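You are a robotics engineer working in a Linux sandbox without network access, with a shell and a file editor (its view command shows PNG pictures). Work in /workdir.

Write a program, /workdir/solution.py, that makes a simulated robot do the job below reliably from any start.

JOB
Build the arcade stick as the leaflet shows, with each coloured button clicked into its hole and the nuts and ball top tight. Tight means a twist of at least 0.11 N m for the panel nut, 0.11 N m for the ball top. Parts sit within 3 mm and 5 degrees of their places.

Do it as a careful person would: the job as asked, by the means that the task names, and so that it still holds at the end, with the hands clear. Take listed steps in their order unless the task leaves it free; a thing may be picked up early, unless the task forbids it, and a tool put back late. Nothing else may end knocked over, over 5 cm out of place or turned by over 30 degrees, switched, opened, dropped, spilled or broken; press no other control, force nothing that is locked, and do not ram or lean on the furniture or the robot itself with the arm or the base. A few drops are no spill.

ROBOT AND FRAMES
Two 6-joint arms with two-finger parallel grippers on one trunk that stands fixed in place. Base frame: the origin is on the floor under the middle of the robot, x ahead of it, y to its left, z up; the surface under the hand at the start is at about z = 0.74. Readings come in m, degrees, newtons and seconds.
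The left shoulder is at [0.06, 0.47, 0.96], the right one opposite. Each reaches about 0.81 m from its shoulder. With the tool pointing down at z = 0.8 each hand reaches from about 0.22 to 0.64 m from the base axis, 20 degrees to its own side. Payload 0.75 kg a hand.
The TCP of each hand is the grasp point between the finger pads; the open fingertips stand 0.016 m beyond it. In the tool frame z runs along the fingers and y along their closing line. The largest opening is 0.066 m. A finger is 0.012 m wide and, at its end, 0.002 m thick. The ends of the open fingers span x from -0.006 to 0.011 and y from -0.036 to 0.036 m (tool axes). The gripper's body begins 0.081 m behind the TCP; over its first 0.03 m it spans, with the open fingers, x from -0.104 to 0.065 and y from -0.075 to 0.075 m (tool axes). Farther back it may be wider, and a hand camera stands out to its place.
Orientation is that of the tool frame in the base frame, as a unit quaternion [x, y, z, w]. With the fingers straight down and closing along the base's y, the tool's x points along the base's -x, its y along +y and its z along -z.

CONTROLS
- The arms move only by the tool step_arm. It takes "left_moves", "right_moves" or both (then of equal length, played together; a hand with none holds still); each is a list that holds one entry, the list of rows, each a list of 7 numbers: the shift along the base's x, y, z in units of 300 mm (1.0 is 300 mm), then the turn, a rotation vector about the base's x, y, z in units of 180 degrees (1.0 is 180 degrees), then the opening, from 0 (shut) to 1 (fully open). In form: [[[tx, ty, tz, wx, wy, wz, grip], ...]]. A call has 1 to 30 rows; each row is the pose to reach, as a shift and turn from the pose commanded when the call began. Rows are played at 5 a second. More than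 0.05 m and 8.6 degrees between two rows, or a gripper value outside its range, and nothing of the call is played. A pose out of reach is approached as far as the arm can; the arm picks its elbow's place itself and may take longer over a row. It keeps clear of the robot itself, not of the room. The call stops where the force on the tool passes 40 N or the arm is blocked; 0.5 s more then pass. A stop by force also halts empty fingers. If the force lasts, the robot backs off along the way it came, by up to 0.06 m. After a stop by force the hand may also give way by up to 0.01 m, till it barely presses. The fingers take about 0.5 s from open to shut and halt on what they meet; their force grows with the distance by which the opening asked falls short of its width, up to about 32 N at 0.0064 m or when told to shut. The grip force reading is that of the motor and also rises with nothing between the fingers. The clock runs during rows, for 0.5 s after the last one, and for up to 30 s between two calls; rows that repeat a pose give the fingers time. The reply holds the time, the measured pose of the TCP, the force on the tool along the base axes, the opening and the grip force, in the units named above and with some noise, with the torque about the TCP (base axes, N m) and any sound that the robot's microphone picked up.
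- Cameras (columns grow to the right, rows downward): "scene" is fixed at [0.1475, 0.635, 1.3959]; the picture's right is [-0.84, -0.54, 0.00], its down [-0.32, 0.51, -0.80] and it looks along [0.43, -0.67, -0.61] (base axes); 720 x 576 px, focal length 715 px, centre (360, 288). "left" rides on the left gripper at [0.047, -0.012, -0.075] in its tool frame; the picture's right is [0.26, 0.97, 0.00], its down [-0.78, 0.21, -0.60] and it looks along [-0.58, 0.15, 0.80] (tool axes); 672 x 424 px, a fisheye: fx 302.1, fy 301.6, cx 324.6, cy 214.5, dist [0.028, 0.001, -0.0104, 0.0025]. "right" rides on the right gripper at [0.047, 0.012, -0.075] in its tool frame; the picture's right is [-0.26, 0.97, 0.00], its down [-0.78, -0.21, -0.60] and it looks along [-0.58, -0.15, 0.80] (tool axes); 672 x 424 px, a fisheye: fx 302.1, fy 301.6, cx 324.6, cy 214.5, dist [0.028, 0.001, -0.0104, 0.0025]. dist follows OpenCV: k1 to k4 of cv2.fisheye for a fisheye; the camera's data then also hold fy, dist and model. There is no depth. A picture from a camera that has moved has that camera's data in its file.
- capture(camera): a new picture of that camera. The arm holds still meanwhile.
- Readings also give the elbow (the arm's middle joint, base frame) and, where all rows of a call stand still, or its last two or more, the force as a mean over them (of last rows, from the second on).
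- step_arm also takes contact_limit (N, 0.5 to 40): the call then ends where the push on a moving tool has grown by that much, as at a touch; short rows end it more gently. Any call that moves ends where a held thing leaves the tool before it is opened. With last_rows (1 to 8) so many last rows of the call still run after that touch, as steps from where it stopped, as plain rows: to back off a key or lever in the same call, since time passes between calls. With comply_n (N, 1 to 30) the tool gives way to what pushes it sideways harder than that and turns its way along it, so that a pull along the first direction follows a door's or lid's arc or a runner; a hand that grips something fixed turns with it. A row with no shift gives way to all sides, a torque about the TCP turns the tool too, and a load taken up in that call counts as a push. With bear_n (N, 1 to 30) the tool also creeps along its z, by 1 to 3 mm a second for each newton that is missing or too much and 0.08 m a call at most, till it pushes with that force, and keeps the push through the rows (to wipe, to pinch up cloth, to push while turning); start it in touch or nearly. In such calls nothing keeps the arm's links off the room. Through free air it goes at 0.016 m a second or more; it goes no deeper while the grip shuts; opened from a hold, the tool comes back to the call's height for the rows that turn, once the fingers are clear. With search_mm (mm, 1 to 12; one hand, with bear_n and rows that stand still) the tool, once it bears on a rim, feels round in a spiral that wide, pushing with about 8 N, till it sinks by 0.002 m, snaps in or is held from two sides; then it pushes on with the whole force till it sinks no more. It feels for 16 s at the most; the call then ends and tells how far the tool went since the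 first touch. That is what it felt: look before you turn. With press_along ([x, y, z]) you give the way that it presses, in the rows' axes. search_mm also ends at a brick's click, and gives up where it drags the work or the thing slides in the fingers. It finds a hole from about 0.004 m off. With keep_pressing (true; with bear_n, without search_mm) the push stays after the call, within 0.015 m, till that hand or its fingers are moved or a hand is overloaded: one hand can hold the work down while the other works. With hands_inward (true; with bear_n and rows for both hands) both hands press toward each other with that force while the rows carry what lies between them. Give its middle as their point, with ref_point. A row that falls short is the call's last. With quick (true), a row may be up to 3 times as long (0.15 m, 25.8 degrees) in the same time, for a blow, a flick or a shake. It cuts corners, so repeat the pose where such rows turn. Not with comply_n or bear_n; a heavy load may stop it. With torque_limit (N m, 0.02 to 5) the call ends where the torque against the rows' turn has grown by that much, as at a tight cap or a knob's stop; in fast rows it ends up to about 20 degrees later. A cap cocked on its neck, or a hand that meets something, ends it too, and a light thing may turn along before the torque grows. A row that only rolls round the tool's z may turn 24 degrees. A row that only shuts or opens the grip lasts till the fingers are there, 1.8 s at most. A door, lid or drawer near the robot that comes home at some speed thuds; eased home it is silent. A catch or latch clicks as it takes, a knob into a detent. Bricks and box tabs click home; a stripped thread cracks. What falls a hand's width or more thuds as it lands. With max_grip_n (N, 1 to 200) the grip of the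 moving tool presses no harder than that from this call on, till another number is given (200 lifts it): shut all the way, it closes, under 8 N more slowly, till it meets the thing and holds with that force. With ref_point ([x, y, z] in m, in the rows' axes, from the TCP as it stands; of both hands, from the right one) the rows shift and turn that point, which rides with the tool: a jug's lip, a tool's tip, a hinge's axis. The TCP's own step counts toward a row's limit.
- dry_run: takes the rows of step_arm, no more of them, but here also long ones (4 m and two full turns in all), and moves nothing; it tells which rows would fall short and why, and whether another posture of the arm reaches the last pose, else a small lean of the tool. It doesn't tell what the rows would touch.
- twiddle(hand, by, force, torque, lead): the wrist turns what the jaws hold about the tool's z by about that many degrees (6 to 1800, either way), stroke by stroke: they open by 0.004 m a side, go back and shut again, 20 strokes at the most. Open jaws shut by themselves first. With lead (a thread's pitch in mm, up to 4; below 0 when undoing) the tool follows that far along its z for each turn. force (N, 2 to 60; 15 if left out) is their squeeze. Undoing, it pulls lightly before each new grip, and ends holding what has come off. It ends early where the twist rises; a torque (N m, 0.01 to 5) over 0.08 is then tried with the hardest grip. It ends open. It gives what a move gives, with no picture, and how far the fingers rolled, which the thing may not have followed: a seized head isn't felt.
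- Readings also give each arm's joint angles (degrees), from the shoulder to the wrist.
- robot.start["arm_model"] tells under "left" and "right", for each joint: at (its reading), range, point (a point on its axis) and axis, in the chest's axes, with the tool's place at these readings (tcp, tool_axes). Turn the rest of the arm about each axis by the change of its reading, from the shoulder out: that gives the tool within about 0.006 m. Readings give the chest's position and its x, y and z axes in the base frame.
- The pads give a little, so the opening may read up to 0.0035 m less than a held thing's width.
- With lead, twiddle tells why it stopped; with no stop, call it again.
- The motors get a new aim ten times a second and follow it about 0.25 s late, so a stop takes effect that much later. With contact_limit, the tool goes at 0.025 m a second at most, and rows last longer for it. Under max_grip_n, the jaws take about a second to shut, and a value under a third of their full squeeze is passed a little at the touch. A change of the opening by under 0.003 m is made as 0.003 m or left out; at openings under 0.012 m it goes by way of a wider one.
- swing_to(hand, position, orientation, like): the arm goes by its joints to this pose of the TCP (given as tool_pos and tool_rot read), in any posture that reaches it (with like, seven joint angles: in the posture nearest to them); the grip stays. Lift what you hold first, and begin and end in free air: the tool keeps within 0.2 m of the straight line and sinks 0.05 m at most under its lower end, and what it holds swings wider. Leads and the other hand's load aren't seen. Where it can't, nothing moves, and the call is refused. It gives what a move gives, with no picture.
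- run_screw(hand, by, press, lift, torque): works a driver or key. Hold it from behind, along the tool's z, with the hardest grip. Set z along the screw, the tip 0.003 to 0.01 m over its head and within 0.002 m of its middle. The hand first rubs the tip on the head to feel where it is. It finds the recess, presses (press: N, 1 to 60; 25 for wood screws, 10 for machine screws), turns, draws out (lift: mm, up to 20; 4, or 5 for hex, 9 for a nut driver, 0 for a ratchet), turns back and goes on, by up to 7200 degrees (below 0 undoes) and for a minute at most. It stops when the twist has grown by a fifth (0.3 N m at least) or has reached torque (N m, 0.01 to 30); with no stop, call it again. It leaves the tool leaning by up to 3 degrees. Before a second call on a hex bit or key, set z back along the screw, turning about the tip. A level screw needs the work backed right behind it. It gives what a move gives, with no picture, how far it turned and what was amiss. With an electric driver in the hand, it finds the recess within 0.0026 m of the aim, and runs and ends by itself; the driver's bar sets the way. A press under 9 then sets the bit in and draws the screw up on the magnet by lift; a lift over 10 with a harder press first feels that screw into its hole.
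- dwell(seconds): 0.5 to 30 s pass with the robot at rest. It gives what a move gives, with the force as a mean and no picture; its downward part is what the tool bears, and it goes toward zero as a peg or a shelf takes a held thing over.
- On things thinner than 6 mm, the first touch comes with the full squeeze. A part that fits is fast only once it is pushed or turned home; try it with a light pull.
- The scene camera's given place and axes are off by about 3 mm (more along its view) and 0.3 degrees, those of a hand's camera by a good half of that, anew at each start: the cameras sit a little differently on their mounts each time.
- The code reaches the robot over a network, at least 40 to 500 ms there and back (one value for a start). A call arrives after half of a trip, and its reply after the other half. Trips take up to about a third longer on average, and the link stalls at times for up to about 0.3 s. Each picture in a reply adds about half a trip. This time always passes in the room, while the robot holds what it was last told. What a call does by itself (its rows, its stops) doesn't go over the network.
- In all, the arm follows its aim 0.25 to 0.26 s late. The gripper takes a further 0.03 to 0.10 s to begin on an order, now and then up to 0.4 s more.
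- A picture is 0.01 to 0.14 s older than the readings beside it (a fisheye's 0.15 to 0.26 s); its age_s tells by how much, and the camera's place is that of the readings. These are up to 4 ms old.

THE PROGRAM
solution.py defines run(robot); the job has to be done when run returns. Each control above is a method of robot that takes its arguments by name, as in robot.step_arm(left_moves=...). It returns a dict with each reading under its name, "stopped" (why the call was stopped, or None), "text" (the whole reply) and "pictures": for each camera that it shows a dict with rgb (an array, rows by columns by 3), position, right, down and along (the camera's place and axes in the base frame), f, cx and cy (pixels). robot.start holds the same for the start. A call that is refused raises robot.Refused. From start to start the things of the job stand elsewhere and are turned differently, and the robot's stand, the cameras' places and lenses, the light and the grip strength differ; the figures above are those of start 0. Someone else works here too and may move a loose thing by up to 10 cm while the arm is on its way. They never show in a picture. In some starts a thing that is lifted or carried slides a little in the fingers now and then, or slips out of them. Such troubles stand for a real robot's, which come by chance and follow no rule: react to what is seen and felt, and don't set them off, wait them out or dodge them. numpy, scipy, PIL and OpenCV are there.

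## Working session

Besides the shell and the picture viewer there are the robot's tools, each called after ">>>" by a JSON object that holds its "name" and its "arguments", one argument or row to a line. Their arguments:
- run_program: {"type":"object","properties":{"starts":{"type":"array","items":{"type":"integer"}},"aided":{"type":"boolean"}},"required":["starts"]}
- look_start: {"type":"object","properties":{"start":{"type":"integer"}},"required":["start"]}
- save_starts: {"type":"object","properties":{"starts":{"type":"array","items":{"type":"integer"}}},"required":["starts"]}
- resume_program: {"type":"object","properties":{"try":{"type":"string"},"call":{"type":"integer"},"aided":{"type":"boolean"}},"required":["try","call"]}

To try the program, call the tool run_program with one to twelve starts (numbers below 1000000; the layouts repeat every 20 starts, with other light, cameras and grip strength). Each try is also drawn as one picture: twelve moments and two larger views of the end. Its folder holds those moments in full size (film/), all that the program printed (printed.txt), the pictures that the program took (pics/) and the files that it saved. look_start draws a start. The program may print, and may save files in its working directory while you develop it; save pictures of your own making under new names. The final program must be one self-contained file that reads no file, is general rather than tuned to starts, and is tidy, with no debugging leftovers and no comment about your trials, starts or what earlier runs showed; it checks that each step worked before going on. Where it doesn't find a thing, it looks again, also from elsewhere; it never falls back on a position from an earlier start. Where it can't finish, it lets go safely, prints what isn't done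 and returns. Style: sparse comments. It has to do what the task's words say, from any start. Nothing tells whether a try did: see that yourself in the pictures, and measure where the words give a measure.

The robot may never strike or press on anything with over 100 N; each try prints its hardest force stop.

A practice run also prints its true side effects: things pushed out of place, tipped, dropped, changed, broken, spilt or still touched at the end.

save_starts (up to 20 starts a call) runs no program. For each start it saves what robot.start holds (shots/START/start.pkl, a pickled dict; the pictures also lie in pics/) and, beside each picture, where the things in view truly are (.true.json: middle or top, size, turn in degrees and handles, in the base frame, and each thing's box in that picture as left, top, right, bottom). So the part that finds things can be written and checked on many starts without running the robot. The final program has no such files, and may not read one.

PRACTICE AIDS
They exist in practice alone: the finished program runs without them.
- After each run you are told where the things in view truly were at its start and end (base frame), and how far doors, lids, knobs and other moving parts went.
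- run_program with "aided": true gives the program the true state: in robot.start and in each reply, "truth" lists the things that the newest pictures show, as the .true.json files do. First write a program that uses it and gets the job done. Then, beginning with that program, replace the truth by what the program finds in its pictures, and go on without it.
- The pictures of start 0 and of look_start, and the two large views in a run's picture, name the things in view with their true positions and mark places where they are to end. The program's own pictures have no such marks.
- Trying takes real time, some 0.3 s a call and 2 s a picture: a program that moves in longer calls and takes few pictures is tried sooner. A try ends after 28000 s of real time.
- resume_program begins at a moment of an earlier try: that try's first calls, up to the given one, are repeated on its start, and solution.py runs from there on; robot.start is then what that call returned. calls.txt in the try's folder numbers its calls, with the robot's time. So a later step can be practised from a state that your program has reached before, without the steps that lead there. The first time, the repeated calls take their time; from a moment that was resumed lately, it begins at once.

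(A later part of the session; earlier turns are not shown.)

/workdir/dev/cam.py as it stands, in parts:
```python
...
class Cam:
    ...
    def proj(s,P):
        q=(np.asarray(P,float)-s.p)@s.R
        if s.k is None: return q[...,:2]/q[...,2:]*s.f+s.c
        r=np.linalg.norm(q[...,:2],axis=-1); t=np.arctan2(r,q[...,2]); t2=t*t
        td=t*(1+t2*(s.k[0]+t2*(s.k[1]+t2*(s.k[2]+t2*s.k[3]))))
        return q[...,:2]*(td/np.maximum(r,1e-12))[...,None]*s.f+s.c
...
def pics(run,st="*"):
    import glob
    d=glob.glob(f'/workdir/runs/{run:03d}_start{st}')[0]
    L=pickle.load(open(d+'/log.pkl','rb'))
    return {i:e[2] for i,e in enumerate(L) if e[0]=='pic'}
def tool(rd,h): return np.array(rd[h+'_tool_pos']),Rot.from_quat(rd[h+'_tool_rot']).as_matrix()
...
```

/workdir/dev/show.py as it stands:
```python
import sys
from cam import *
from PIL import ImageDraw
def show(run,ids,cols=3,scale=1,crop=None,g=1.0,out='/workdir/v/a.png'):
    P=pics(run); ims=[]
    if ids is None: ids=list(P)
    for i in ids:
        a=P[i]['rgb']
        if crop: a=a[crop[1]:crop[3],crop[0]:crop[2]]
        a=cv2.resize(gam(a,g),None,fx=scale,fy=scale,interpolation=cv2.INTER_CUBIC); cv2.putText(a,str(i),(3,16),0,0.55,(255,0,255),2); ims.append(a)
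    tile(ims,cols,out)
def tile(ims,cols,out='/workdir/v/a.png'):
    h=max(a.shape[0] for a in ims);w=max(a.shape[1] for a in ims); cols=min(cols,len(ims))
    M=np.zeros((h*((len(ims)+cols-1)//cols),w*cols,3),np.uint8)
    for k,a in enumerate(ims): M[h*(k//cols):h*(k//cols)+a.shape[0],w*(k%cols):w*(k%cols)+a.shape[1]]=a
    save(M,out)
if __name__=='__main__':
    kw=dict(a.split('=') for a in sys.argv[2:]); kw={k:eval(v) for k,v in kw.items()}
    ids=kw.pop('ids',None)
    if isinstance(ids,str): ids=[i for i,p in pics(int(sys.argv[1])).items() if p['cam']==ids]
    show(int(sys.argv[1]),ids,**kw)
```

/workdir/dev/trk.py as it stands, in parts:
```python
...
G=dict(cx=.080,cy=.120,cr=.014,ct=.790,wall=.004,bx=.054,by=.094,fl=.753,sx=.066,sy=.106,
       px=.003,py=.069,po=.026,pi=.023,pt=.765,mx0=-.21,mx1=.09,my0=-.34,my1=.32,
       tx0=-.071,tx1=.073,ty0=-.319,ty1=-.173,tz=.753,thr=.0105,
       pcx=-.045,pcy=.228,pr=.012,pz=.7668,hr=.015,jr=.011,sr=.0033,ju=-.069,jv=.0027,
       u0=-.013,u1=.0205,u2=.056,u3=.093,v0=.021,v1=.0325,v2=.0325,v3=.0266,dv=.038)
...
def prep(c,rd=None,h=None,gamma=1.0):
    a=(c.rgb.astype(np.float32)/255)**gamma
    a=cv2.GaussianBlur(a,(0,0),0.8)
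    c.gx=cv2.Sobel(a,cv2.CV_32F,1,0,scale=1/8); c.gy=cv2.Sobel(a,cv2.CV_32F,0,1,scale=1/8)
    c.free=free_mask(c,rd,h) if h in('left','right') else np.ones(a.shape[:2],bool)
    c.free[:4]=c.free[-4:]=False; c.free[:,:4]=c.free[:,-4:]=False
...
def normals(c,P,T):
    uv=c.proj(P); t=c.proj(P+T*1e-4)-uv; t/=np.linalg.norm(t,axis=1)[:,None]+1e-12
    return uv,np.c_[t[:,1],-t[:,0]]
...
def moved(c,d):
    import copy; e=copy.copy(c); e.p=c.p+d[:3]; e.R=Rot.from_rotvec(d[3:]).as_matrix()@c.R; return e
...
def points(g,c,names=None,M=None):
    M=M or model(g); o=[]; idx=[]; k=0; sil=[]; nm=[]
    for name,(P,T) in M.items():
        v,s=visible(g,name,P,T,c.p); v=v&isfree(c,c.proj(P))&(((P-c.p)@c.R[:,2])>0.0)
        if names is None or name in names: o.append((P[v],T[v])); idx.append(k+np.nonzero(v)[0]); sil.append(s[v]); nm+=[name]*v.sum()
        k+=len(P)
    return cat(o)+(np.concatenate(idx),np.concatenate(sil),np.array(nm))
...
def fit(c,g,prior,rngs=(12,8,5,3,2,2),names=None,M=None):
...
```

View /workdir/v/a.png

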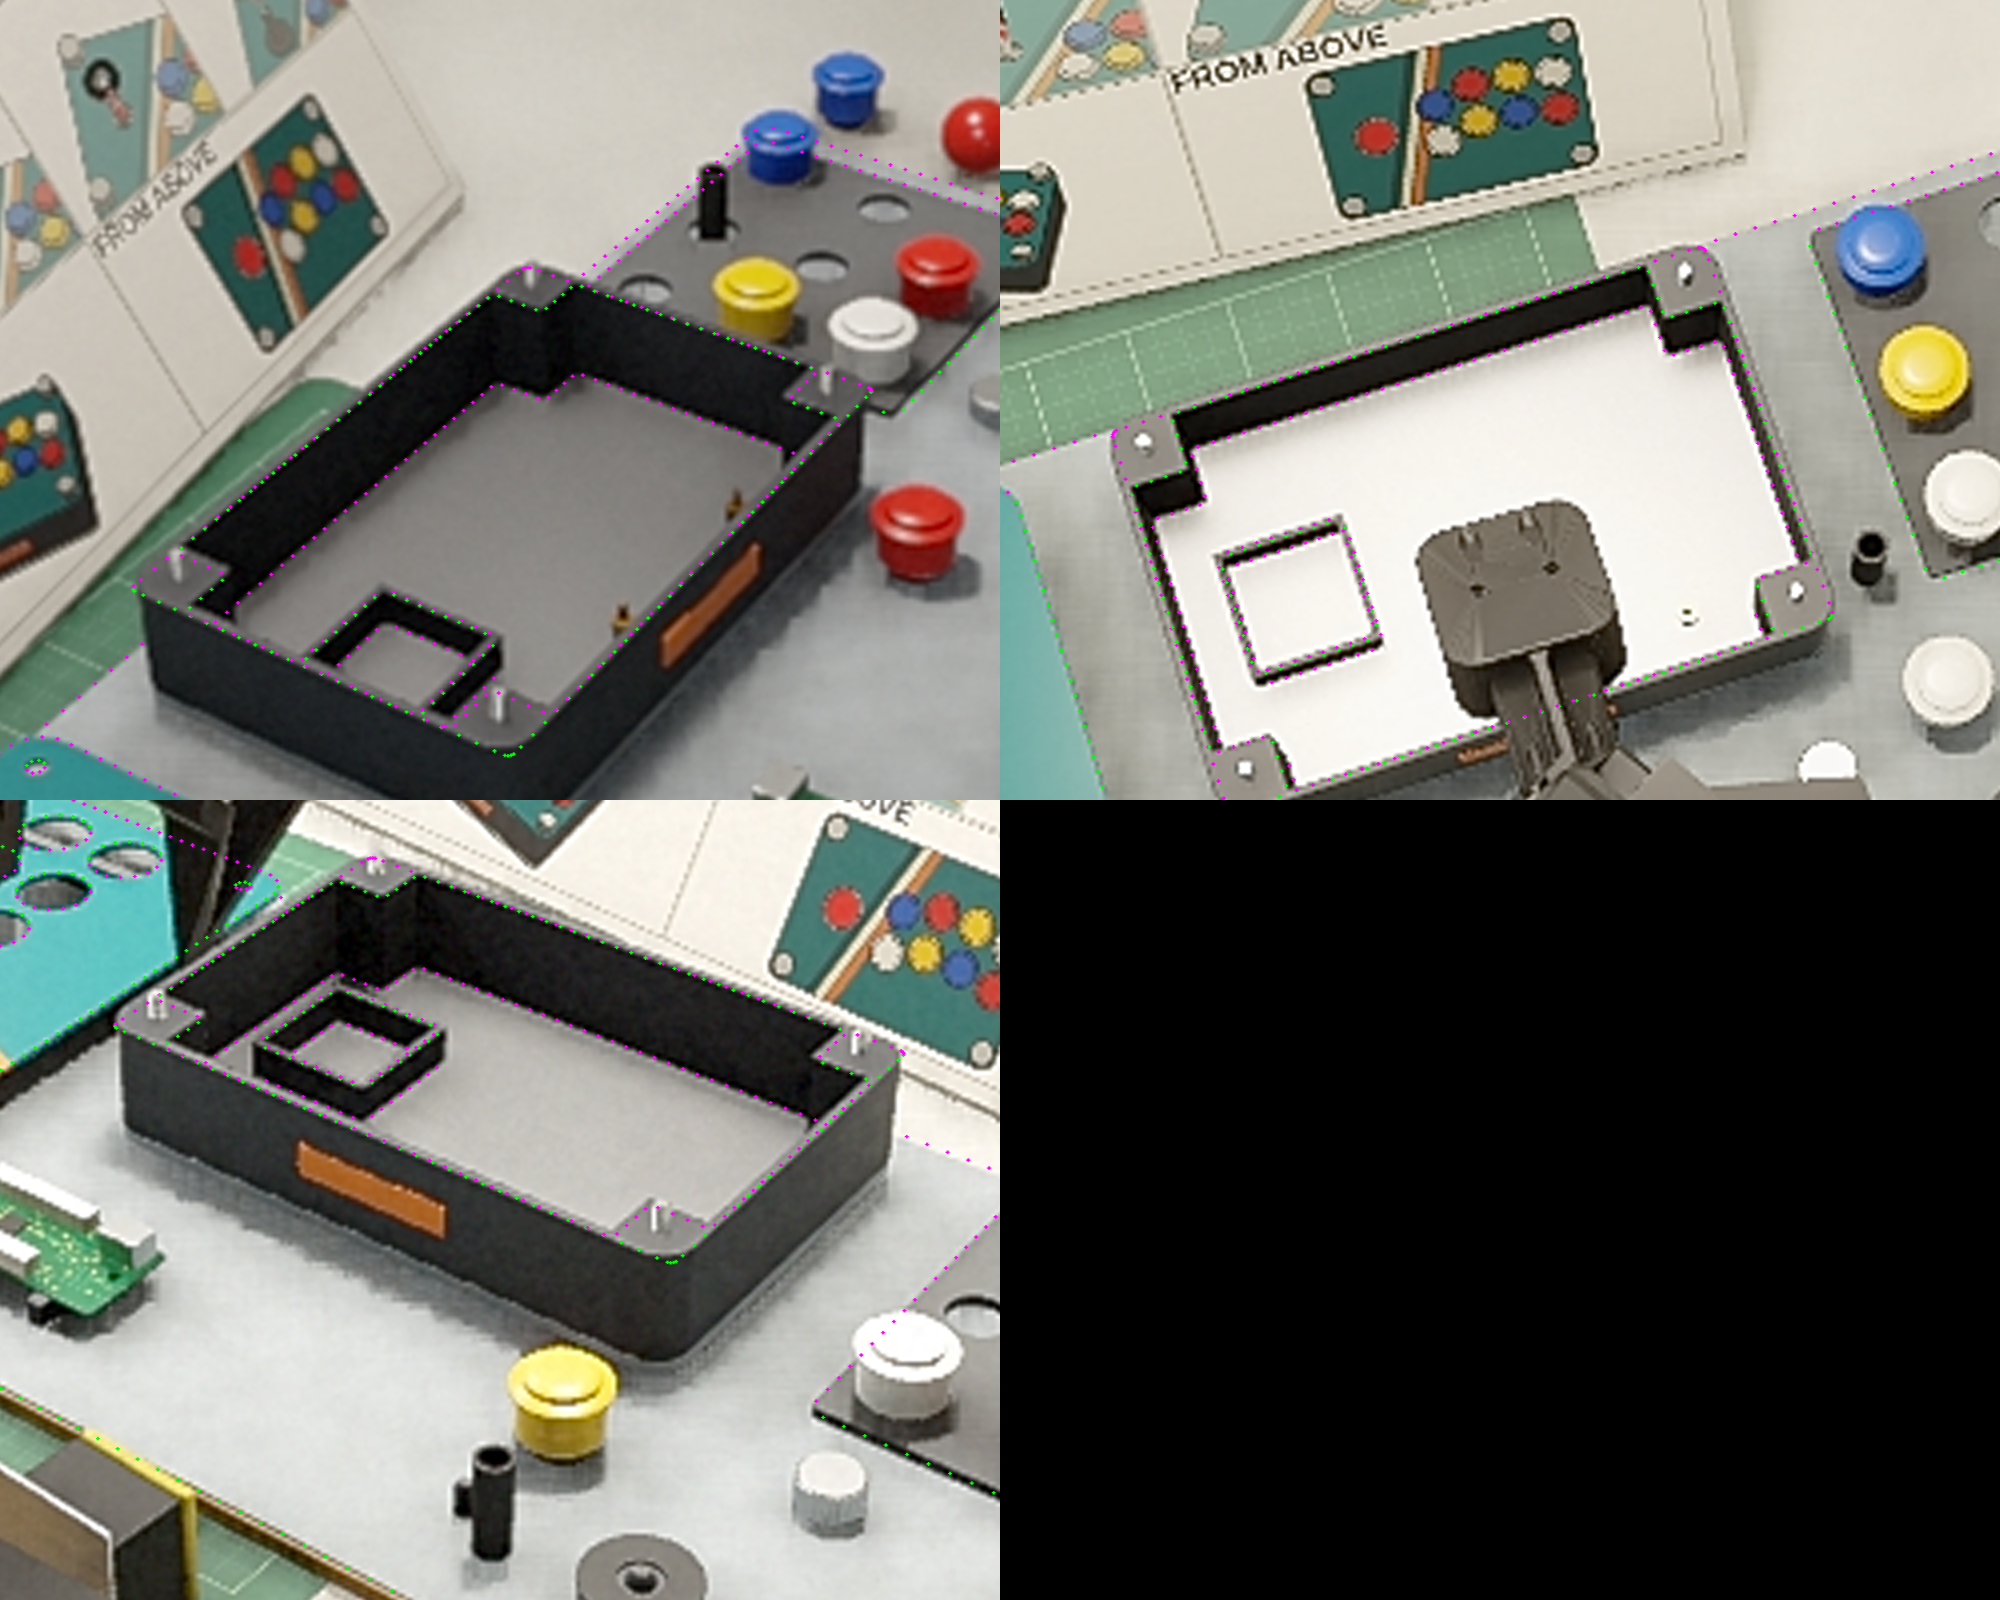

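```bash
cd /workdir/dev; cat >> trk.py <<'E'
G.update(cx=.080,cy=.120,cr=.016,ct=.797,wall=.004,bx=.053,by=.093,fl=.756,sx=.064,sy=.104,px=.002,py=.070,po=.0258,pi=.0228,pt=.771,mx0=-.205,mx1=.095,my0=-.33,my1=.33,
  tx0=-.064,tx1=.085,ty0=-.313,ty1=-.161,tz=.753,pcx=-.035,pcy=.238,pr=.014,pz=.767,hr=.015,jr=.011,sr=.0032,ju=-.07,jv=.002,u0=-.014,u1=.02,u2=.056,u3=.092,v0=.02,v1=.032,v2=.032,v3=.026,dv=.038)
def edge_maps(c,blur=2.5):
    xx=(c.gx**2).sum(2);yy=(c.gy**2).sum(2);xy=(c.gx*c.gy).sum(2)
    mag=np.sqrt(xx+yy); ang=0.5*np.arctan2(2*xy,xx-yy); s=np.minimum(mag/0.06,1)*c.free*(mag>0.012)
    maps=np.array([cv2.GaussianBlur((s*np.maximum(np.cos(2*(ang-k*np.pi/8)),0)**4).astype(np.float32),(0,0),blur) for k in range(8)])
    return maps-maps.mean(0)*0.7
def about(c,piv,w):
    r=Rot.from_rotvec(w).as_matrix(); return moved(c,np.r_[(r-np.eye(3))@(c.p-piv),w])
def coarse(c,g,piv,span=7,step=1.0,top=5,M=None):
    P,T,idx,sil,nm=points(g,c,M=M); P,T=P[sil],T[sil]; uv,n=normals(c,P,T); maps=edge_maps(c)
    b=np.round(np.arctan2(n[:,1],n[:,0])/(np.pi/8)).astype(int)%8
    D=np.array([(about(c,piv,np.eye(3)[k]*1e-4).proj(P)-uv)/1e-4 for k in range(3)])
    a=np.radians(np.arange(-span,span+.01,step)); W=np.stack(np.meshgrid(a,a,a,indexing='ij'),-1)
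    U=np.round(uv+np.einsum('abck,kij->abcij',W,D)).astype(int); H,Wd=maps.shape[1:]
    sc=maps[b,np.clip(U[...,1],0,H-1),np.clip(U[...,0],0,Wd-1)].sum(-1)
    pk=(sc==ndi.maximum_filter(sc,3)); o=np.argsort(-sc[pk])[:top]
    return [about(c,piv,w) for w in W[pk][o]]
E
cat > t2.py <<'E'
from ba import *
np.set_printoptions(precision=1,suppress=True,linewidth=200)
out={}
for st,org in((7,[.45,-.01,0]),(2,[.5,-.01,0]),(13,[.55,-.01,0])):
    P=pics(6,st)
    for i,p in P.items():
        h=p['cam']
        if h=='scene': continue
        c=Cam(p); prep(c,p['reading'],h); c.p=c.p-org; tp,tR=tool(p['reading'],h); tp=tp-org
        pr=np.diag([1/.01**2]*3+[1/.05**2]*3)
        res=[fit(k,G,pr,rngs=(10,7,5,3,2,2)) for k in coarse(c,G,tp,top=4)]
        c2,f=max(res,key=lambda r:r[1]['inl'])
        Rd=c2.R@c.R.T; tt=c2.p+Rd@(tp-c.p)
        out[st,i]=(c2.p,c2.R,f['inl'],f['tot'],f['n'])
        if st==7: print(st,i,h,int(f['inl']),int(f['tot']),f['n'],round(f['rms'],2),'dp',(tt-tp)*1e3,'dR',Rot.from_matrix(Rd).as_rotvec(degrees=True),np.array(p['reading'][h+'_joint angles'])[[0,1,3,4,5,6]])
pickle.dump(out,open('poses6.pkl','wb'))
E
time python3 t2.py
```

```text
7 8 left 194 249 339 0.21 dp [-0.1 -1.9  0.6] dR [ 0.1 -0.4  0.3] [ 33.7  18.8 103.3   0.4  38.1  13.3]
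7 11 left 192 241 339 0.22 dp [-0.5 -1.8  0.6] dR [ 0.1 -0.3  0.2] [ 31.5  18.8 102.7   4.4  40.5   2.6]
7 14 left 198 248 340 0.22 dp [-0.2 -2.   0.7] dR [ 0.1 -0.4  0.3] [ 33.7  19.  103.1   0.1  38.1  14.1]
7 19 left 196 288 427 0.23 dp [ 0.2 -2.2  0.9] dR [-0.1  0.2  0.3] [ 52.5  20.6 103.8   0.5  22.5  -3. ]
7 24 left 133 180 273 0.24 dp [-4.  -2.2 -1. ] dR [ 0.6 -1.3  0.2] [  53.1   10.3  103.1   -0.2   58.8 -136.3]
7 29 left 260 385 518 0.25 dp [ 0.2 -0.4  0.5] dR [-0.2  0.5  0.2] [  44.1   19.2  105.1    0.    26.9 -145.1]
7 34 left 144 218 346 0.21 dp [ 0.2 -1.3  1.6] dR [-0.2  0.4  0.2] [ 51.4  19.3 106.6   0.2  18.3  -9.3]
7 37 left 144 208 345 0.24 dp [ 0.4 -1.  -1.1] dR [-0.5 -0.1 -0.2] [ 52.5  19.3 107.1   2.1  19.  -12.4]
7 40 left 133 207 345 0.23 dp [-0.  -1.5  1.2] dR [-0.3  0.3  0.1] [ 51.7  19.5 107.1  -0.6  18.6  -8.5]
7 45 left 113 146 194 0.21 dp [-2.  -0.8  1.2] dR [-0.5 -0.   0.5] [ 50.1  29.1  86.5  -0.1  33.3 -52.1]
7 50 left 279 311 438 0.24 dp [ 1.1 -1.2  1.1] dR [0.2 0.2 0.8] [ 29.3  24.4  84.7   0.   64.4 -62.6]
7 55 left 122 140 238 0.18 dp [ 1.1 -2.3  2.2] dR [0.1 0.3 0.4] [ 42.1  -3.8 132.7  -0.2  38.   -2.9]
7 60 left 165 229 337 0.22 dp [-2.6 -2.1  1.8] dR [ 0.2 -0.3  0.5] [ 45.2  12.2 103.7   0.1  41.  -60.1]
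7 63 left 177 236 327 0.21 dp [-1.2 -1.9  1.8] dR [ 0.1 -0.1  0.5] [ 44.5  12.2 104.2  -3.1  41.  -52.9]
7 66 left 169 242 346 0.2 dp [-0.7 -1.8  1.4] dR [0.1 0.1 0.4] [ 45.3  12.2 104.3  -0.6  40.7 -59.5]
7 71 left 184 216 329 0.22 dp [-0.2 -2.3  0.3] dR [-0.1 -0.1  0.2] [ 42.9  16.1 111.3  -0.5  28.   -3.2]
7 76 left 353 441 605 0.21 dp [ 0.4 -2.5  2. ] dR [-0.   0.1  0.5] [ 51.3   5.6 114.1   0.2  38.3  -5.2]
7 81 left 182 230 290 0.25 dp [-3.4  1.2 -0.2] dR [-0.9 -1.5  0. ] [47.9 35.  73.6 -0.3 46.4  1.2]
7 86 left 208 221 292 0.17 dp [ 1.2 -0.4  1.1] dR [0.7 0.1 0.6] [ 25.9  23.2  85.7   0.   71.2 147. ]
7 89 left 192 200 259 0.16 dp [ 1.1 -0.   1.2] dR [0.6 0.  0.6] [ 25.5  23.2  85.5   0.   73.1 143.4]
7 92 left 205 220 293 0.17 dp [ 1.1 -0.2  1.2] dR [0.6 0.1 0.6] [ 25.8  23.2  85.9   0.   71.  146.7]
7 97 left 171 218 277 0.22 dp [-1.5 -1.7  1.1] dR [ 0.1 -1.   0.5] [34.9 32.1 79.9 -0.1 55.3 -2.7]
7 102 left 181 186 230 0.21 dp [ 2.8 -3.5  2.3] dR [1.4 0.3 0.6] [ 42.2   1.8 113.6   0.1  63.2 145.1]
7 107 left 203 321 456 0.21 dp [ 1.  -1.3 -0.1] dR [-0.2 -0.1  0.4] [51.3 20.1 93.3  0.2 42.7 -5.9]
7 112 left 227 327 470 0.23 dp [-1.  -1.3  4.7] dR [0.1 0.6 0.5] [ 57.1  16.2 105.1  -0.2  24.1  -0.4]
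7 115 left 238 334 478 0.22 dp [-0.8 -1.2  4.2] dR [-0.1  0.5  0.4] [ 59.7  16.6 102.8 -12.9  27.6  19.4]
7 118 left 227 322 469 0.22 dp [-1.2 -1.4  4.8] dR [0.1 0.7 0.5] [ 57.3  16.6 104.8   0.2  24.1  -1. ]
7 123 left 168 231 356 0.27 dp [-1.5 -0.6  0.1] dR [-0.4 -1.  -0.1] [43.9 24.6 97.1  0.2 42.5  6.4]
7 128 left 225 297 415 0.2 dp [ 0.8 -2.7  0.6] dR [ 0.3 -0.3  0.6] [ 46.2  13.3 109.8  -0.1  54.6  -3.5]
7 133 left 233 269 372 0.2 dp [ 0.1 -1.8  1.5] dR [-0.1  0.1  0.3] [ 43.1  10.3 116.6   0.1  33.4 -12.7]
7 138 left 215 264 385 0.23 dp [-1.4 -2.8  4. ] dR [-0.1  0.7  0.5] [60.6 25.9 93.8 -0.2 27.9  8.1]
7 141 left 211 263 386 0.24 dp [-1.9 -2.5  2.6] dR [-0.1  0.2  0.4] [62.8 25.8 95.1 -6.9 28.1 18.8]
7 144 left 195 250 368 0.23 dp [-1.8 -2.9  3.5] dR [-0.1  0.5  0.5] [60.4 26.1 94.6 -0.4 27.8  8.3]
7 149 left 149 169 286 0.16 dp [ 0.4 -2.   0.6] dR [-0.1 -0.1  0.4] [ 58.9  15.1 103.8   0.2  32.9  51.3]
7 154 left 112 131 223 0.18 dp [4.3 0.5 4.4] dR [0.  1.8 0.2] [  65.2   18.3   95.5   -0.1   35.2 -141.8]
7 159 left 364 439 600 0.21 dp [ 1.4 -0.9  1.7] dR [0.5 0.4 0.6] [  31.3    7.3  104.4    0.1   62.  -139.4]
7 164 left 158 212 292 0.23 dp [-4.3 -0.4 -3. ] dR [ 0.3 -1.3  0.1] [ 57.8   1.3 118.9  -0.1  32.7 140.5]
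7 167 left 143 212 310 0.24 dp [0.5 2.6 1.4] dR [-0.8  0.1  0.4] [ 58.7  -0.1 121.3  -4.1  32.9 148.9]
7 170 left 151 201 284 0.22 dp [2.6 0.3 1.8] dR [-0.3  0.9  0.4] [ 58.1   1.2 120.    0.   32.5 140.6]
7 175 left 239 353 533 0.22 dp [ 0.5 -1.9  0.2] dR [-0.1 -0.3  0.5] [62.5 19.  95.1  0.  50.6  5. ]
7 180 left 252 286 361 0.21 dp [-1.7 -1.2  2.9] dR [ 0.4 -0.4  0.5] [ 52.3  45.9  47.4  -0.2  80.6 -64.1]
7 185 left 310 401 554 0.24 dp [ 0.9 -2.2  2.8] dR [0.5 0.4 0.5] [  41.6   17.2   93.8    0.1   47.2 -135.3]
7 191 right 89 108 154 0.22 dp [-6.8  6.4  2.9] dR [ 3.2 -1.2 -0.3] [ 46.3   3.4 120.1   0.1  52.2  -3.5]
7 194 right 100 134 176 0.23 dp [-5.9  5.1  0.2] dR [ 3.3 -1.4 -0.3] [ 47.1   3.4 118.9   0.6  54.1  -9.9]
7 197 right 94 112 156 0.22 dp [-9.   4.7 -2. ] dR [ 3.1 -2.6  0.2] [ 46.2   3.4 120.4   0.4  51.6  -4.2]
7 202 right 279 370 528 0.22 dp [-5.1  5.3  5.2] dR [ 3.3 -0.9  0. ] [55.6 34.7 80.  -0.2 27.2  6.1]
7 207 right 184 241 386 0.22 dp [-10.2  10.9   2.6] dR [ 2.9 -1.2 -0.7] [62.1 29.1 88.9  0.2 46.1 13.9]
7 212 right 90 122 225 0.27 dp [-3.8 10.1  2.6] dR [ 3.6 -0.1 -1.3] [59.9 28.4 80.5  0.1 63.7 58.1]
7 217 right 250 338 491 0.24 dp [-5.6  5.   5.2] dR [ 3.1 -1.4 -0.5] [50.6 27.1 94.9  0.7 26.9 10.2]
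7 220 right 242 347 484 0.24 dp [-5.1  4.8  5.2] dR [ 3.  -1.4 -0.6] [50.6 28.4 91.9  2.8 29.2  6.3]
7 223 right 241 310 455 0.23 dp [-5.6  5.2  4.8] dR [ 3.1 -1.4 -0.5] [50.6 28.4 94.5  0.6 27.3 10.2]
7 228 right 102 133 236 0.21 dp [-5.7  4.4  6.8] dR [ 2.8 -1.5 -0.4] [ 40.7 -20.5 149.5  -0.7  18.3  -6.9]
7 233 right 217 263 372 0.22 dp [-9.   5.4 -1. ] dR [ 2.7 -1.2  0.1] [49.5 52.8 38.4 -0.1 71.8  5.7]
7 238 right 51 53 79 0.18 dp [1.4 4.7 7.6] dR [ 5.  -0.6 -1.2] [  51.4    4.8  110.5   -0.1   64.9 -156.4]
7 243 right 120 165 259 0.22 dp [-1.   1.9  2.9] dR [ 2.8 -1.7 -0. ] [ 33.   10.7 116.7   0.3  29.3   9.2]
7 246 right 120 152 233 0.22 dp [-7.3  3.4 -1. ] dR [ 3.2 -4.3 -0.2] [ 32.    9.5 117.1   2.2  31.2   5. ]
7 249 right 102 139 226 0.22 dp [-7.3  3.5 -0.9] dR [ 3.2 -4.2 -0.2] [ 32.7  11.  117.    0.3  29.5   9. ]
7 254 right 222 258 306 0.21 dp [2.8 0.5 5.1] dR [ 3.6 -1.4 -0.3] [  37.7   24.1   91.1   -0.8   37.8 -134.2]
7 259 right 160 198 251 0.21 dp [1.  1.6 3.1] dR [ 3.3 -3.1 -0.2] [ 27.7  15.5  94.5   0.2  58.5 149.4]
7 264 right 192 253 375 0.22 dp [-6.6  4.4  3.7] dR [ 3.2 -0.7 -0.5] [ 61.9  21.9  98.5   0.2  38.4 -49.3]
7 269 right 217 286 442 0.22 dp [-4.5  8.2  3.2] dR [ 3.2 -1.4 -0.4] [ 46.1   7.3 115.8   0.   39.5  48.2]
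7 272 right 225 281 431 0.23 dp [-6.1  8.8  4.8] dR [ 3.2 -0.9 -0.4] [ 48.7   8.5 114.8  -3.6  40.2  58.9]
7 275 right 212 265 418 0.22 dp [-3.6  9.2  1.7] dR [ 3.3 -1.3 -0.4] [ 45.8   8.5 115.7   0.2  39.5  48.2]
7 280 right 124 165 252 0.25 dp [-6.6  6.4  1.3] dR [ 3.1 -2.6 -0.3] [ 36.9  15.1 102.    0.1  55.6  47.2]
7 285 right 176 238 388 0.22 dp [-4.8 10.9  1.4] dR [ 3.5 -0.9 -0.2] [53.4 32.3 78.1  0.  65.  73.5]
7 290 right 161 230 333 0.2 dp [-3.9  2.1  1.2] dR [ 3.6 -1.5 -0.1] [ 53.1  11.5 106.3  -0.2  41.8 -62.7]
7 295 right 294 356 546 0.22 dp [-5.5 10.7  2.5] dR [ 3.4 -1.  -0.1] [54.6 21.6 87.6  0.1 60.4 72.3]
7 298 right 282 353 545 0.22 dp [-5.6 10.8  2.2] dR [ 3.4 -0.9 -0. ] [55.3 21.6 86.2  0.  62.5 73.1]
7 301 right 285 348 541 0.23 dp [-5.5 10.5  2.3] dR [ 3.5 -1.  -0.1] [55.  21.6 87.8  0.  60.  72.8]
7 306 right 269 360 476 0.23 dp [3.5 2.7 2.5] dR [ 2.2 -2.6 -0.4] [  24.5   24.7   88.     0.    62.2 -165. ]
7 311 right 284 360 488 0.24 dp [-1.9 -0.1  8.7] dR [ 3.  -3.2 -0.8] [ 31.2  10.7 109.1   0.   32.5 163. ]
7 316 right 334 431 630 0.27 dp [-4.9 -1.5  6.7] dR [ 2.3 -2.2 -0.4] [ 32.1   7.6 105.8  -0.4  50.2 -59.9]
7 321 right 302 410 593 0.23 dp [-3.4  3.6  3. ] dR [ 2.8 -2.2 -0.3] [ 34.    0.1 121.    0.1  32.8  13.8]
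7 324 right 242 339 514 0.24 dp [-2.4  2.7  3.7] dR [ 2.5 -2.2 -0.7] [ 33.3  -0.5 121.    6.5  35.5   1.4]
7 327 right 310 415 599 0.26 dp [-9.3  4.   2.4] dR [ 2.7 -3.4 -0.4] [ 34.    0.1 121.2   0.1  32.5  13.8]
7 332 right 90 116 205 0.2 dp [-2.3  1.4  1. ] dR [ 3.2 -2.3 -0.4] [ 39.   -0.5 137.4   0.8  16.2   5.8]
7 337 right 146 176 324 0.25 dp [ 2.9  5.  -0.7] dR [ 3.6 -1.   1.6] [ 49.2  48.6  44.9   0.   69.8 -70.9]
7 342 right 127 144 204 0.2 dp [-9.7  7.4  0.2] dR [ 3.5 -0.4  0. ] [ 65.8  40.4  62.5   0.   73.4 -10.8]
7 347 right 88 99 173 0.2 dp [-8.2  0.6  3.7] dR [ 2.6 -3.5 -0.2] [ 27.6  17.8  89.1  -0.1  71.3 -51.1]
7 350 right 89 98 180 0.21 dp [-9.5  4.6  3.4] dR [ 2.9 -3.8 -0.1] [ 27.   17.8  89.1   0.   72.7 -50. ]
7 353 right 83 97 179 0.21 dp [-9.2  4.5  3.1] dR [ 3.  -3.7 -0.1] [ 27.7  18.1  89.1  -0.2  71.4 -50.6]
7 358 right 149 207 301 0.23 dp [-4.4  5.7  1.8] dR [ 3.1 -1.3 -0.3] [43.1 17.2 98.  -0.1 56.   6.7]
7 363 right 358 431 606 0.24 dp [-2.5  5.1  3.2] dR [ 3.3 -1.9 -0.6] [  45.3   10.9  100.    -0.1   56.4 -153.7]
7 368 right 103 147 256 0.26 dp [3.1 1.7 4.1] dR [4.6 1.2 0.6] [40.6 30.5 81.5  0.  57.7  0.7]
real	0m37.909s
user	0m37.376s
sys	0m0.712s
```

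```bash
cd /workdir; ls; ls dev runs; wc -l dev/*.py; cat dev/cam.py dev/kin.py dev/explib.py dev/mk.sh
```

```text
dev
pics
runs
shots
solution.py
start0
v
dev:
ba.py
cam.py
e1.py
e2.py
e3.py
e4.py
explib.py
g.pkl
kin.py
mk.sh
mont.py
poses6.pkl
show.py
t1.py
t2.py
trk.py
truth.py

runs:
002_start0
003_start7
004_start0
005_start7
006_start13
006_start2
006_start7
   20 dev/ba.py
   59 dev/cam.py
   26 dev/e1.py
   17 dev/e2.py
   36 dev/e3.py
   34 dev/e4.py
   57 dev/explib.py
   25 dev/kin.py
   17 dev/mont.py
   21 dev/show.py
   22 dev/t1.py
   16 dev/t2.py
  145 dev/trk.py
   18 dev/truth.py
  513 total
import numpy as np, cv2, json
from PIL import Image
class Cam:
    def __init__(s,d):
        s.p=np.array(d['position'],float)
        R=np.array([d['right'],d['down'],d['along']],float).T
        u,_,v=np.linalg.svd(R); s.R=u@v
        s.f=np.array([d['f'],d.get('fy',d['f'])]); s.c=np.array([d['cx'],d['cy']])
        s.k=np.array(d['dist']) if d.get('model')=='fisheye' else None
        s.rgb=d.get('rgb')
    def proj(s,P):
        q=(np.asarray(P,float)-s.p)@s.R
        if s.k is None: return q[...,:2]/q[...,2:]*s.f+s.c
        r=np.linalg.norm(q[...,:2],axis=-1); t=np.arctan2(r,q[...,2]); t2=t*t
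        td=t*(1+t2*(s.k[0]+t2*(s.k[1]+t2*(s.k[2]+t2*s.k[3]))))
        return q[...,:2]*(td/np.maximum(r,1e-12))[...,None]*s.f+s.c
    def ray(s,uv):
        m=(np.asarray(uv,float)-s.c)/s.f
        if s.k is None: d=np.concatenate([m,np.ones(m.shape[:-1]+(1,))],-1)
        else:
            td=np.linalg.norm(m,axis=-1); t=td.copy()
            for _ in range(8):
                t2=t*t; t=td/(1+t2*(s.k[0]+t2*(s.k[1]+t2*(s.k[2]+t2*s.k[3]))))
            d=np.concatenate([m*(np.sin(t)/np.maximum(td,1e-12))[...,None],np.cos(t)[...,None]],-1)
        d=d@s.R.T
        return d/np.linalg.norm(d,axis=-1,keepdims=True)
    def hit(s,uv,z):
        d=s.ray(uv); return s.p+d*((z-s.p[2])/d[...,2])[...,None]
    def plane(s,o,ex,ey,w,h):
        g=np.array(o)+np.arange(w)[None,:,None]*np.array(ex)+np.arange(h)[:,None,None]*np.array(ey)
        uv=s.proj(g).astype(np.float32)
        return cv2.remap(s.rgb,uv[...,0],uv[...,1],cv2.INTER_CUBIC)
def load(f):
    f=f[:-4] if f.endswith('.png') else f
    d=json.load(open(f+'.json')); d['rgb']=np.array(Image.open(f+'.png').convert('RGB'))
    return Cam(d)
def save(a,f='/workdir/v/a.png'): Image.fromarray(np.clip(a,0,255).astype(np.uint8)).save(f)
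import pickle
from scipy.spatial.transform import Rotation as Rot
def pics(run,st="*"):
    import glob
    d=glob.glob(f'/workdir/runs/{run:03d}_start{st}')[0]
    L=pickle.load(open(d+'/log.pkl','rb'))
    return {i:e[2] for i,e in enumerate(L) if e[0]=='pic'}
def tool(rd,h): return np.array(rd[h+'_tool_pos']),Rot.from_quat(rd[h+'_tool_rot']).as_matrix()
def grid(im,x0,y0,s,step=0.01,lab=2):
    im=im.copy(); h,w=im.shape[:2]; ov=im.copy()
    sx,sy=s if np.ndim(s) else (s,s)
    for k in range(-200,200):
        v=k*step; u=(v-x0)/sx
        if 0<=u<w:
            cv2.line(ov,(int(round(u)),0),(int(round(u)),h),(0,255,255) if k else (255,0,0),1)
            if k%lab==0: cv2.putText(im,f'{v*1000:.0f}',(int(u)+2,12),0,0.4,(255,0,255)); cv2.putText(ov,f'{v*1000:.0f}',(int(u)+2,12),0,0.4,(255,0,255))
        u=(v-y0)/sy
        if 0<=u<h:
            cv2.line(ov,(0,int(round(u))),(w,int(round(u))),(0,255,255) if k else (255,0,0),1)
            if k%lab==0: cv2.putText(im,f'{v*1000:.0f}',(2,int(u)-2),0,0.4,(255,0,255)); cv2.putText(ov,f'{v*1000:.0f}',(2,int(u)-2),0,0.4,(255,0,255))
    return cv2.addWeighted(im,0.75,ov,0.25,0)
def gam(im,g=0.55): return (255*(im/255.)**g).astype(np.uint8)
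import numpy as np
from scipy.spatial.transform import Rotation as Rot
J=[0,1,3,4,5,6]
def rod(a,t):
    K=np.array([[0,-a[2],a[1]],[a[2],0,-a[0]],[-a[1],a[0],0]])
    return np.eye(3)+np.sin(t)*K+(1-np.cos(t))*K@K
class Kin:
    def __init__(s,st,h):
        m=st['arm_model'][h]; ch=np.array(st['chest position']); ch=np.array([0,0,0.96])
        s.q0=np.radians(m['at'])[J]; s.pt=np.array(m['point'])[J]+ch; s.ax=np.array(m['axis'])[J]; s.ax/=np.linalg.norm(s.ax,axis=1)[:,None]
        s.p0=np.array(m['tcp'])+ch; u,_,v=np.linalg.svd(np.array(m['tool_axes']).T); s.R0=u@v
    def fk(s,q):
        R=np.eye(3); t=np.zeros(3); A=[];P=[]
        for a,p,d in zip(s.ax,s.pt,q-s.q0):
            A.append(R@a);P.append(R@p+t)
            r=rod(a,d); t=R@(p-r@p)+t; R=R@r
        p=R@s.p0+t; A=np.array(A);P=np.array(P)
        return p,R@s.R0,np.vstack([np.cross(A,p-P).T,A.T]),P
    def ik(s,p,R,q):
        q=q.copy()
        for _ in range(50):
            pp,RR,Jm,_=s.fk(q); e=np.r_[p-pp,Rot.from_matrix(R@RR.T).as_rotvec()]
            if np.abs(e).max()<1e-7: break
            d=np.linalg.solve(Jm.T@Jm+1e-7*np.eye(6),Jm.T@e); q+=d*min(1,0.3/np.abs(d).max())
        return q
import numpy as np, time, pickle
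from scipy.spatial.transform import Rotation as Rot

DOWN = np.diag([-1., 1., -1.])
def Rx(a): return Rot.from_euler('x', a, degrees=True).as_matrix()
def Ry(a): return Rot.from_euler('y', a, degrees=True).as_matrix()
def Rz(a): return Rot.from_euler('z', a, degrees=True).as_matrix()
SH = {'left': np.array([0.06, 0.47]), 'right': np.array([0.06, -0.47])}
def lean(h, p, a, roll=0):
    d = np.array(p[:2]) - SH[h]
    return Rz(np.degrees(np.arctan2(d[1], d[0]))) @ Ry(-a) @ DOWN @ Rz(roll)

class X:
    def __init__(s, robot):
        s.r = robot; s.last = robot.start; s.log = [('start', {}, s.strip(robot.start))]
        s.g = {'left': 1.0, 'right': 1.0}
        s.cmd = {h: s.pose(h) for h in s.g}
    def strip(s, r): return {k: v for k, v in r.items() if k != 'pictures'}
    def pose(s, h): return np.array(s.last[h + '_tool_pos']), Rot.from_quat(s.last[h + '_tool_rot']).as_matrix()
    def call(s, name, **kw):
        r = getattr(s.r, name)(**kw)
        if 'clock' in r: s.last = r
        s.log.append((name, kw, s.strip(r)))
        extra = [l for l in r['text'].split('\n') if l.split(':')[0] not in r and 'joints allow' not in l]
        if extra or r['stopped']: print('   >>', name, r['stopped'], extra)
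        return r
    def show(s, h, tag=''):
        p, R = s.pose(h); pc, Rc = s.cmd[h]
        print(len(s.log) - 1, tag, h, 't', s.last['clock'], 'p', p, 'err', np.round((p - pc) * 1e3, 1), np.round(Rot.from_matrix(R @ Rc.T).as_rotvec(degrees=True), 1), 'F', s.last.get(h + '_mean force', s.last[h + '_wrist_force']), 'w', s.last[h + '_gripper_width'], s.last[h + '_grasp_force'])
    def move(s, h, p, R=None, g=None, hold=2, step=0.03, **kw):
        p0, R0 = s.cmd[h]
        p = np.array(p, float); R = R0 if R is None else R
        if g is not None: s.g[h] = g
        rv = Rot.from_matrix(R @ R0.T).as_rotvec()
        n = int(max(np.linalg.norm(p - p0) / step, np.degrees(np.linalg.norm(rv)) / 7.5)) + 1
        rows = [list((p - p0) * k / n / 0.3) + list(rv * k / n / np.pi) + [s.g[h]] for k in range(1, n + 1)]
        rows += [rows[-1]] * min(hold, 30 - n)
        r = s.call('step_arm', **{h + '_moves': [[[float(x) for x in w] for w in rows]]}, **kw)
        s.cmd[h] = (p, R)
        s.show(h)
        if r['stopped'] or 'out of reach' in r['text']: s.cmd[h] = s.pose(h)
        return r
    def swing(s, h, p, R, **kw):
        s.call('swing_to', hand=h, position=[float(x) for x in p], orientation=[float(x) for x in Rot.from_matrix(R).as_quat()], **kw)
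        s.cmd[h] = (np.array(p, float), R); s.show(h, 'swing')
    def cap(s, c):
        r = s.call('capture', camera=c)
        p = dict(r['pictures'][c]); p['reading'] = s.strip(s.last); p['cam'] = c; p['truth'] = r.get('truth')
        s.log.append(('pic', {}, p)); print(len(s.log) - 1, 'pic', c)
        return p
    def done(s): pickle.dump(s.log, open('log.pkl', 'wb'))
    def goto(s, h, p, R, g=None, n=3, **kw):
        s.move(h, p, R, g=g, **kw)
        for k in range(n):
            e = np.array(p) - s.pose(h)[0]
            if np.linalg.norm(e) < 0.0012: break
            s.move(h, s.cmd[h][0] + e * 0.8, hold=1)
#!/bin/bash
cat /workdir/dev/explib.py /workdir/dev/$1 > /workdir/solution.py
```

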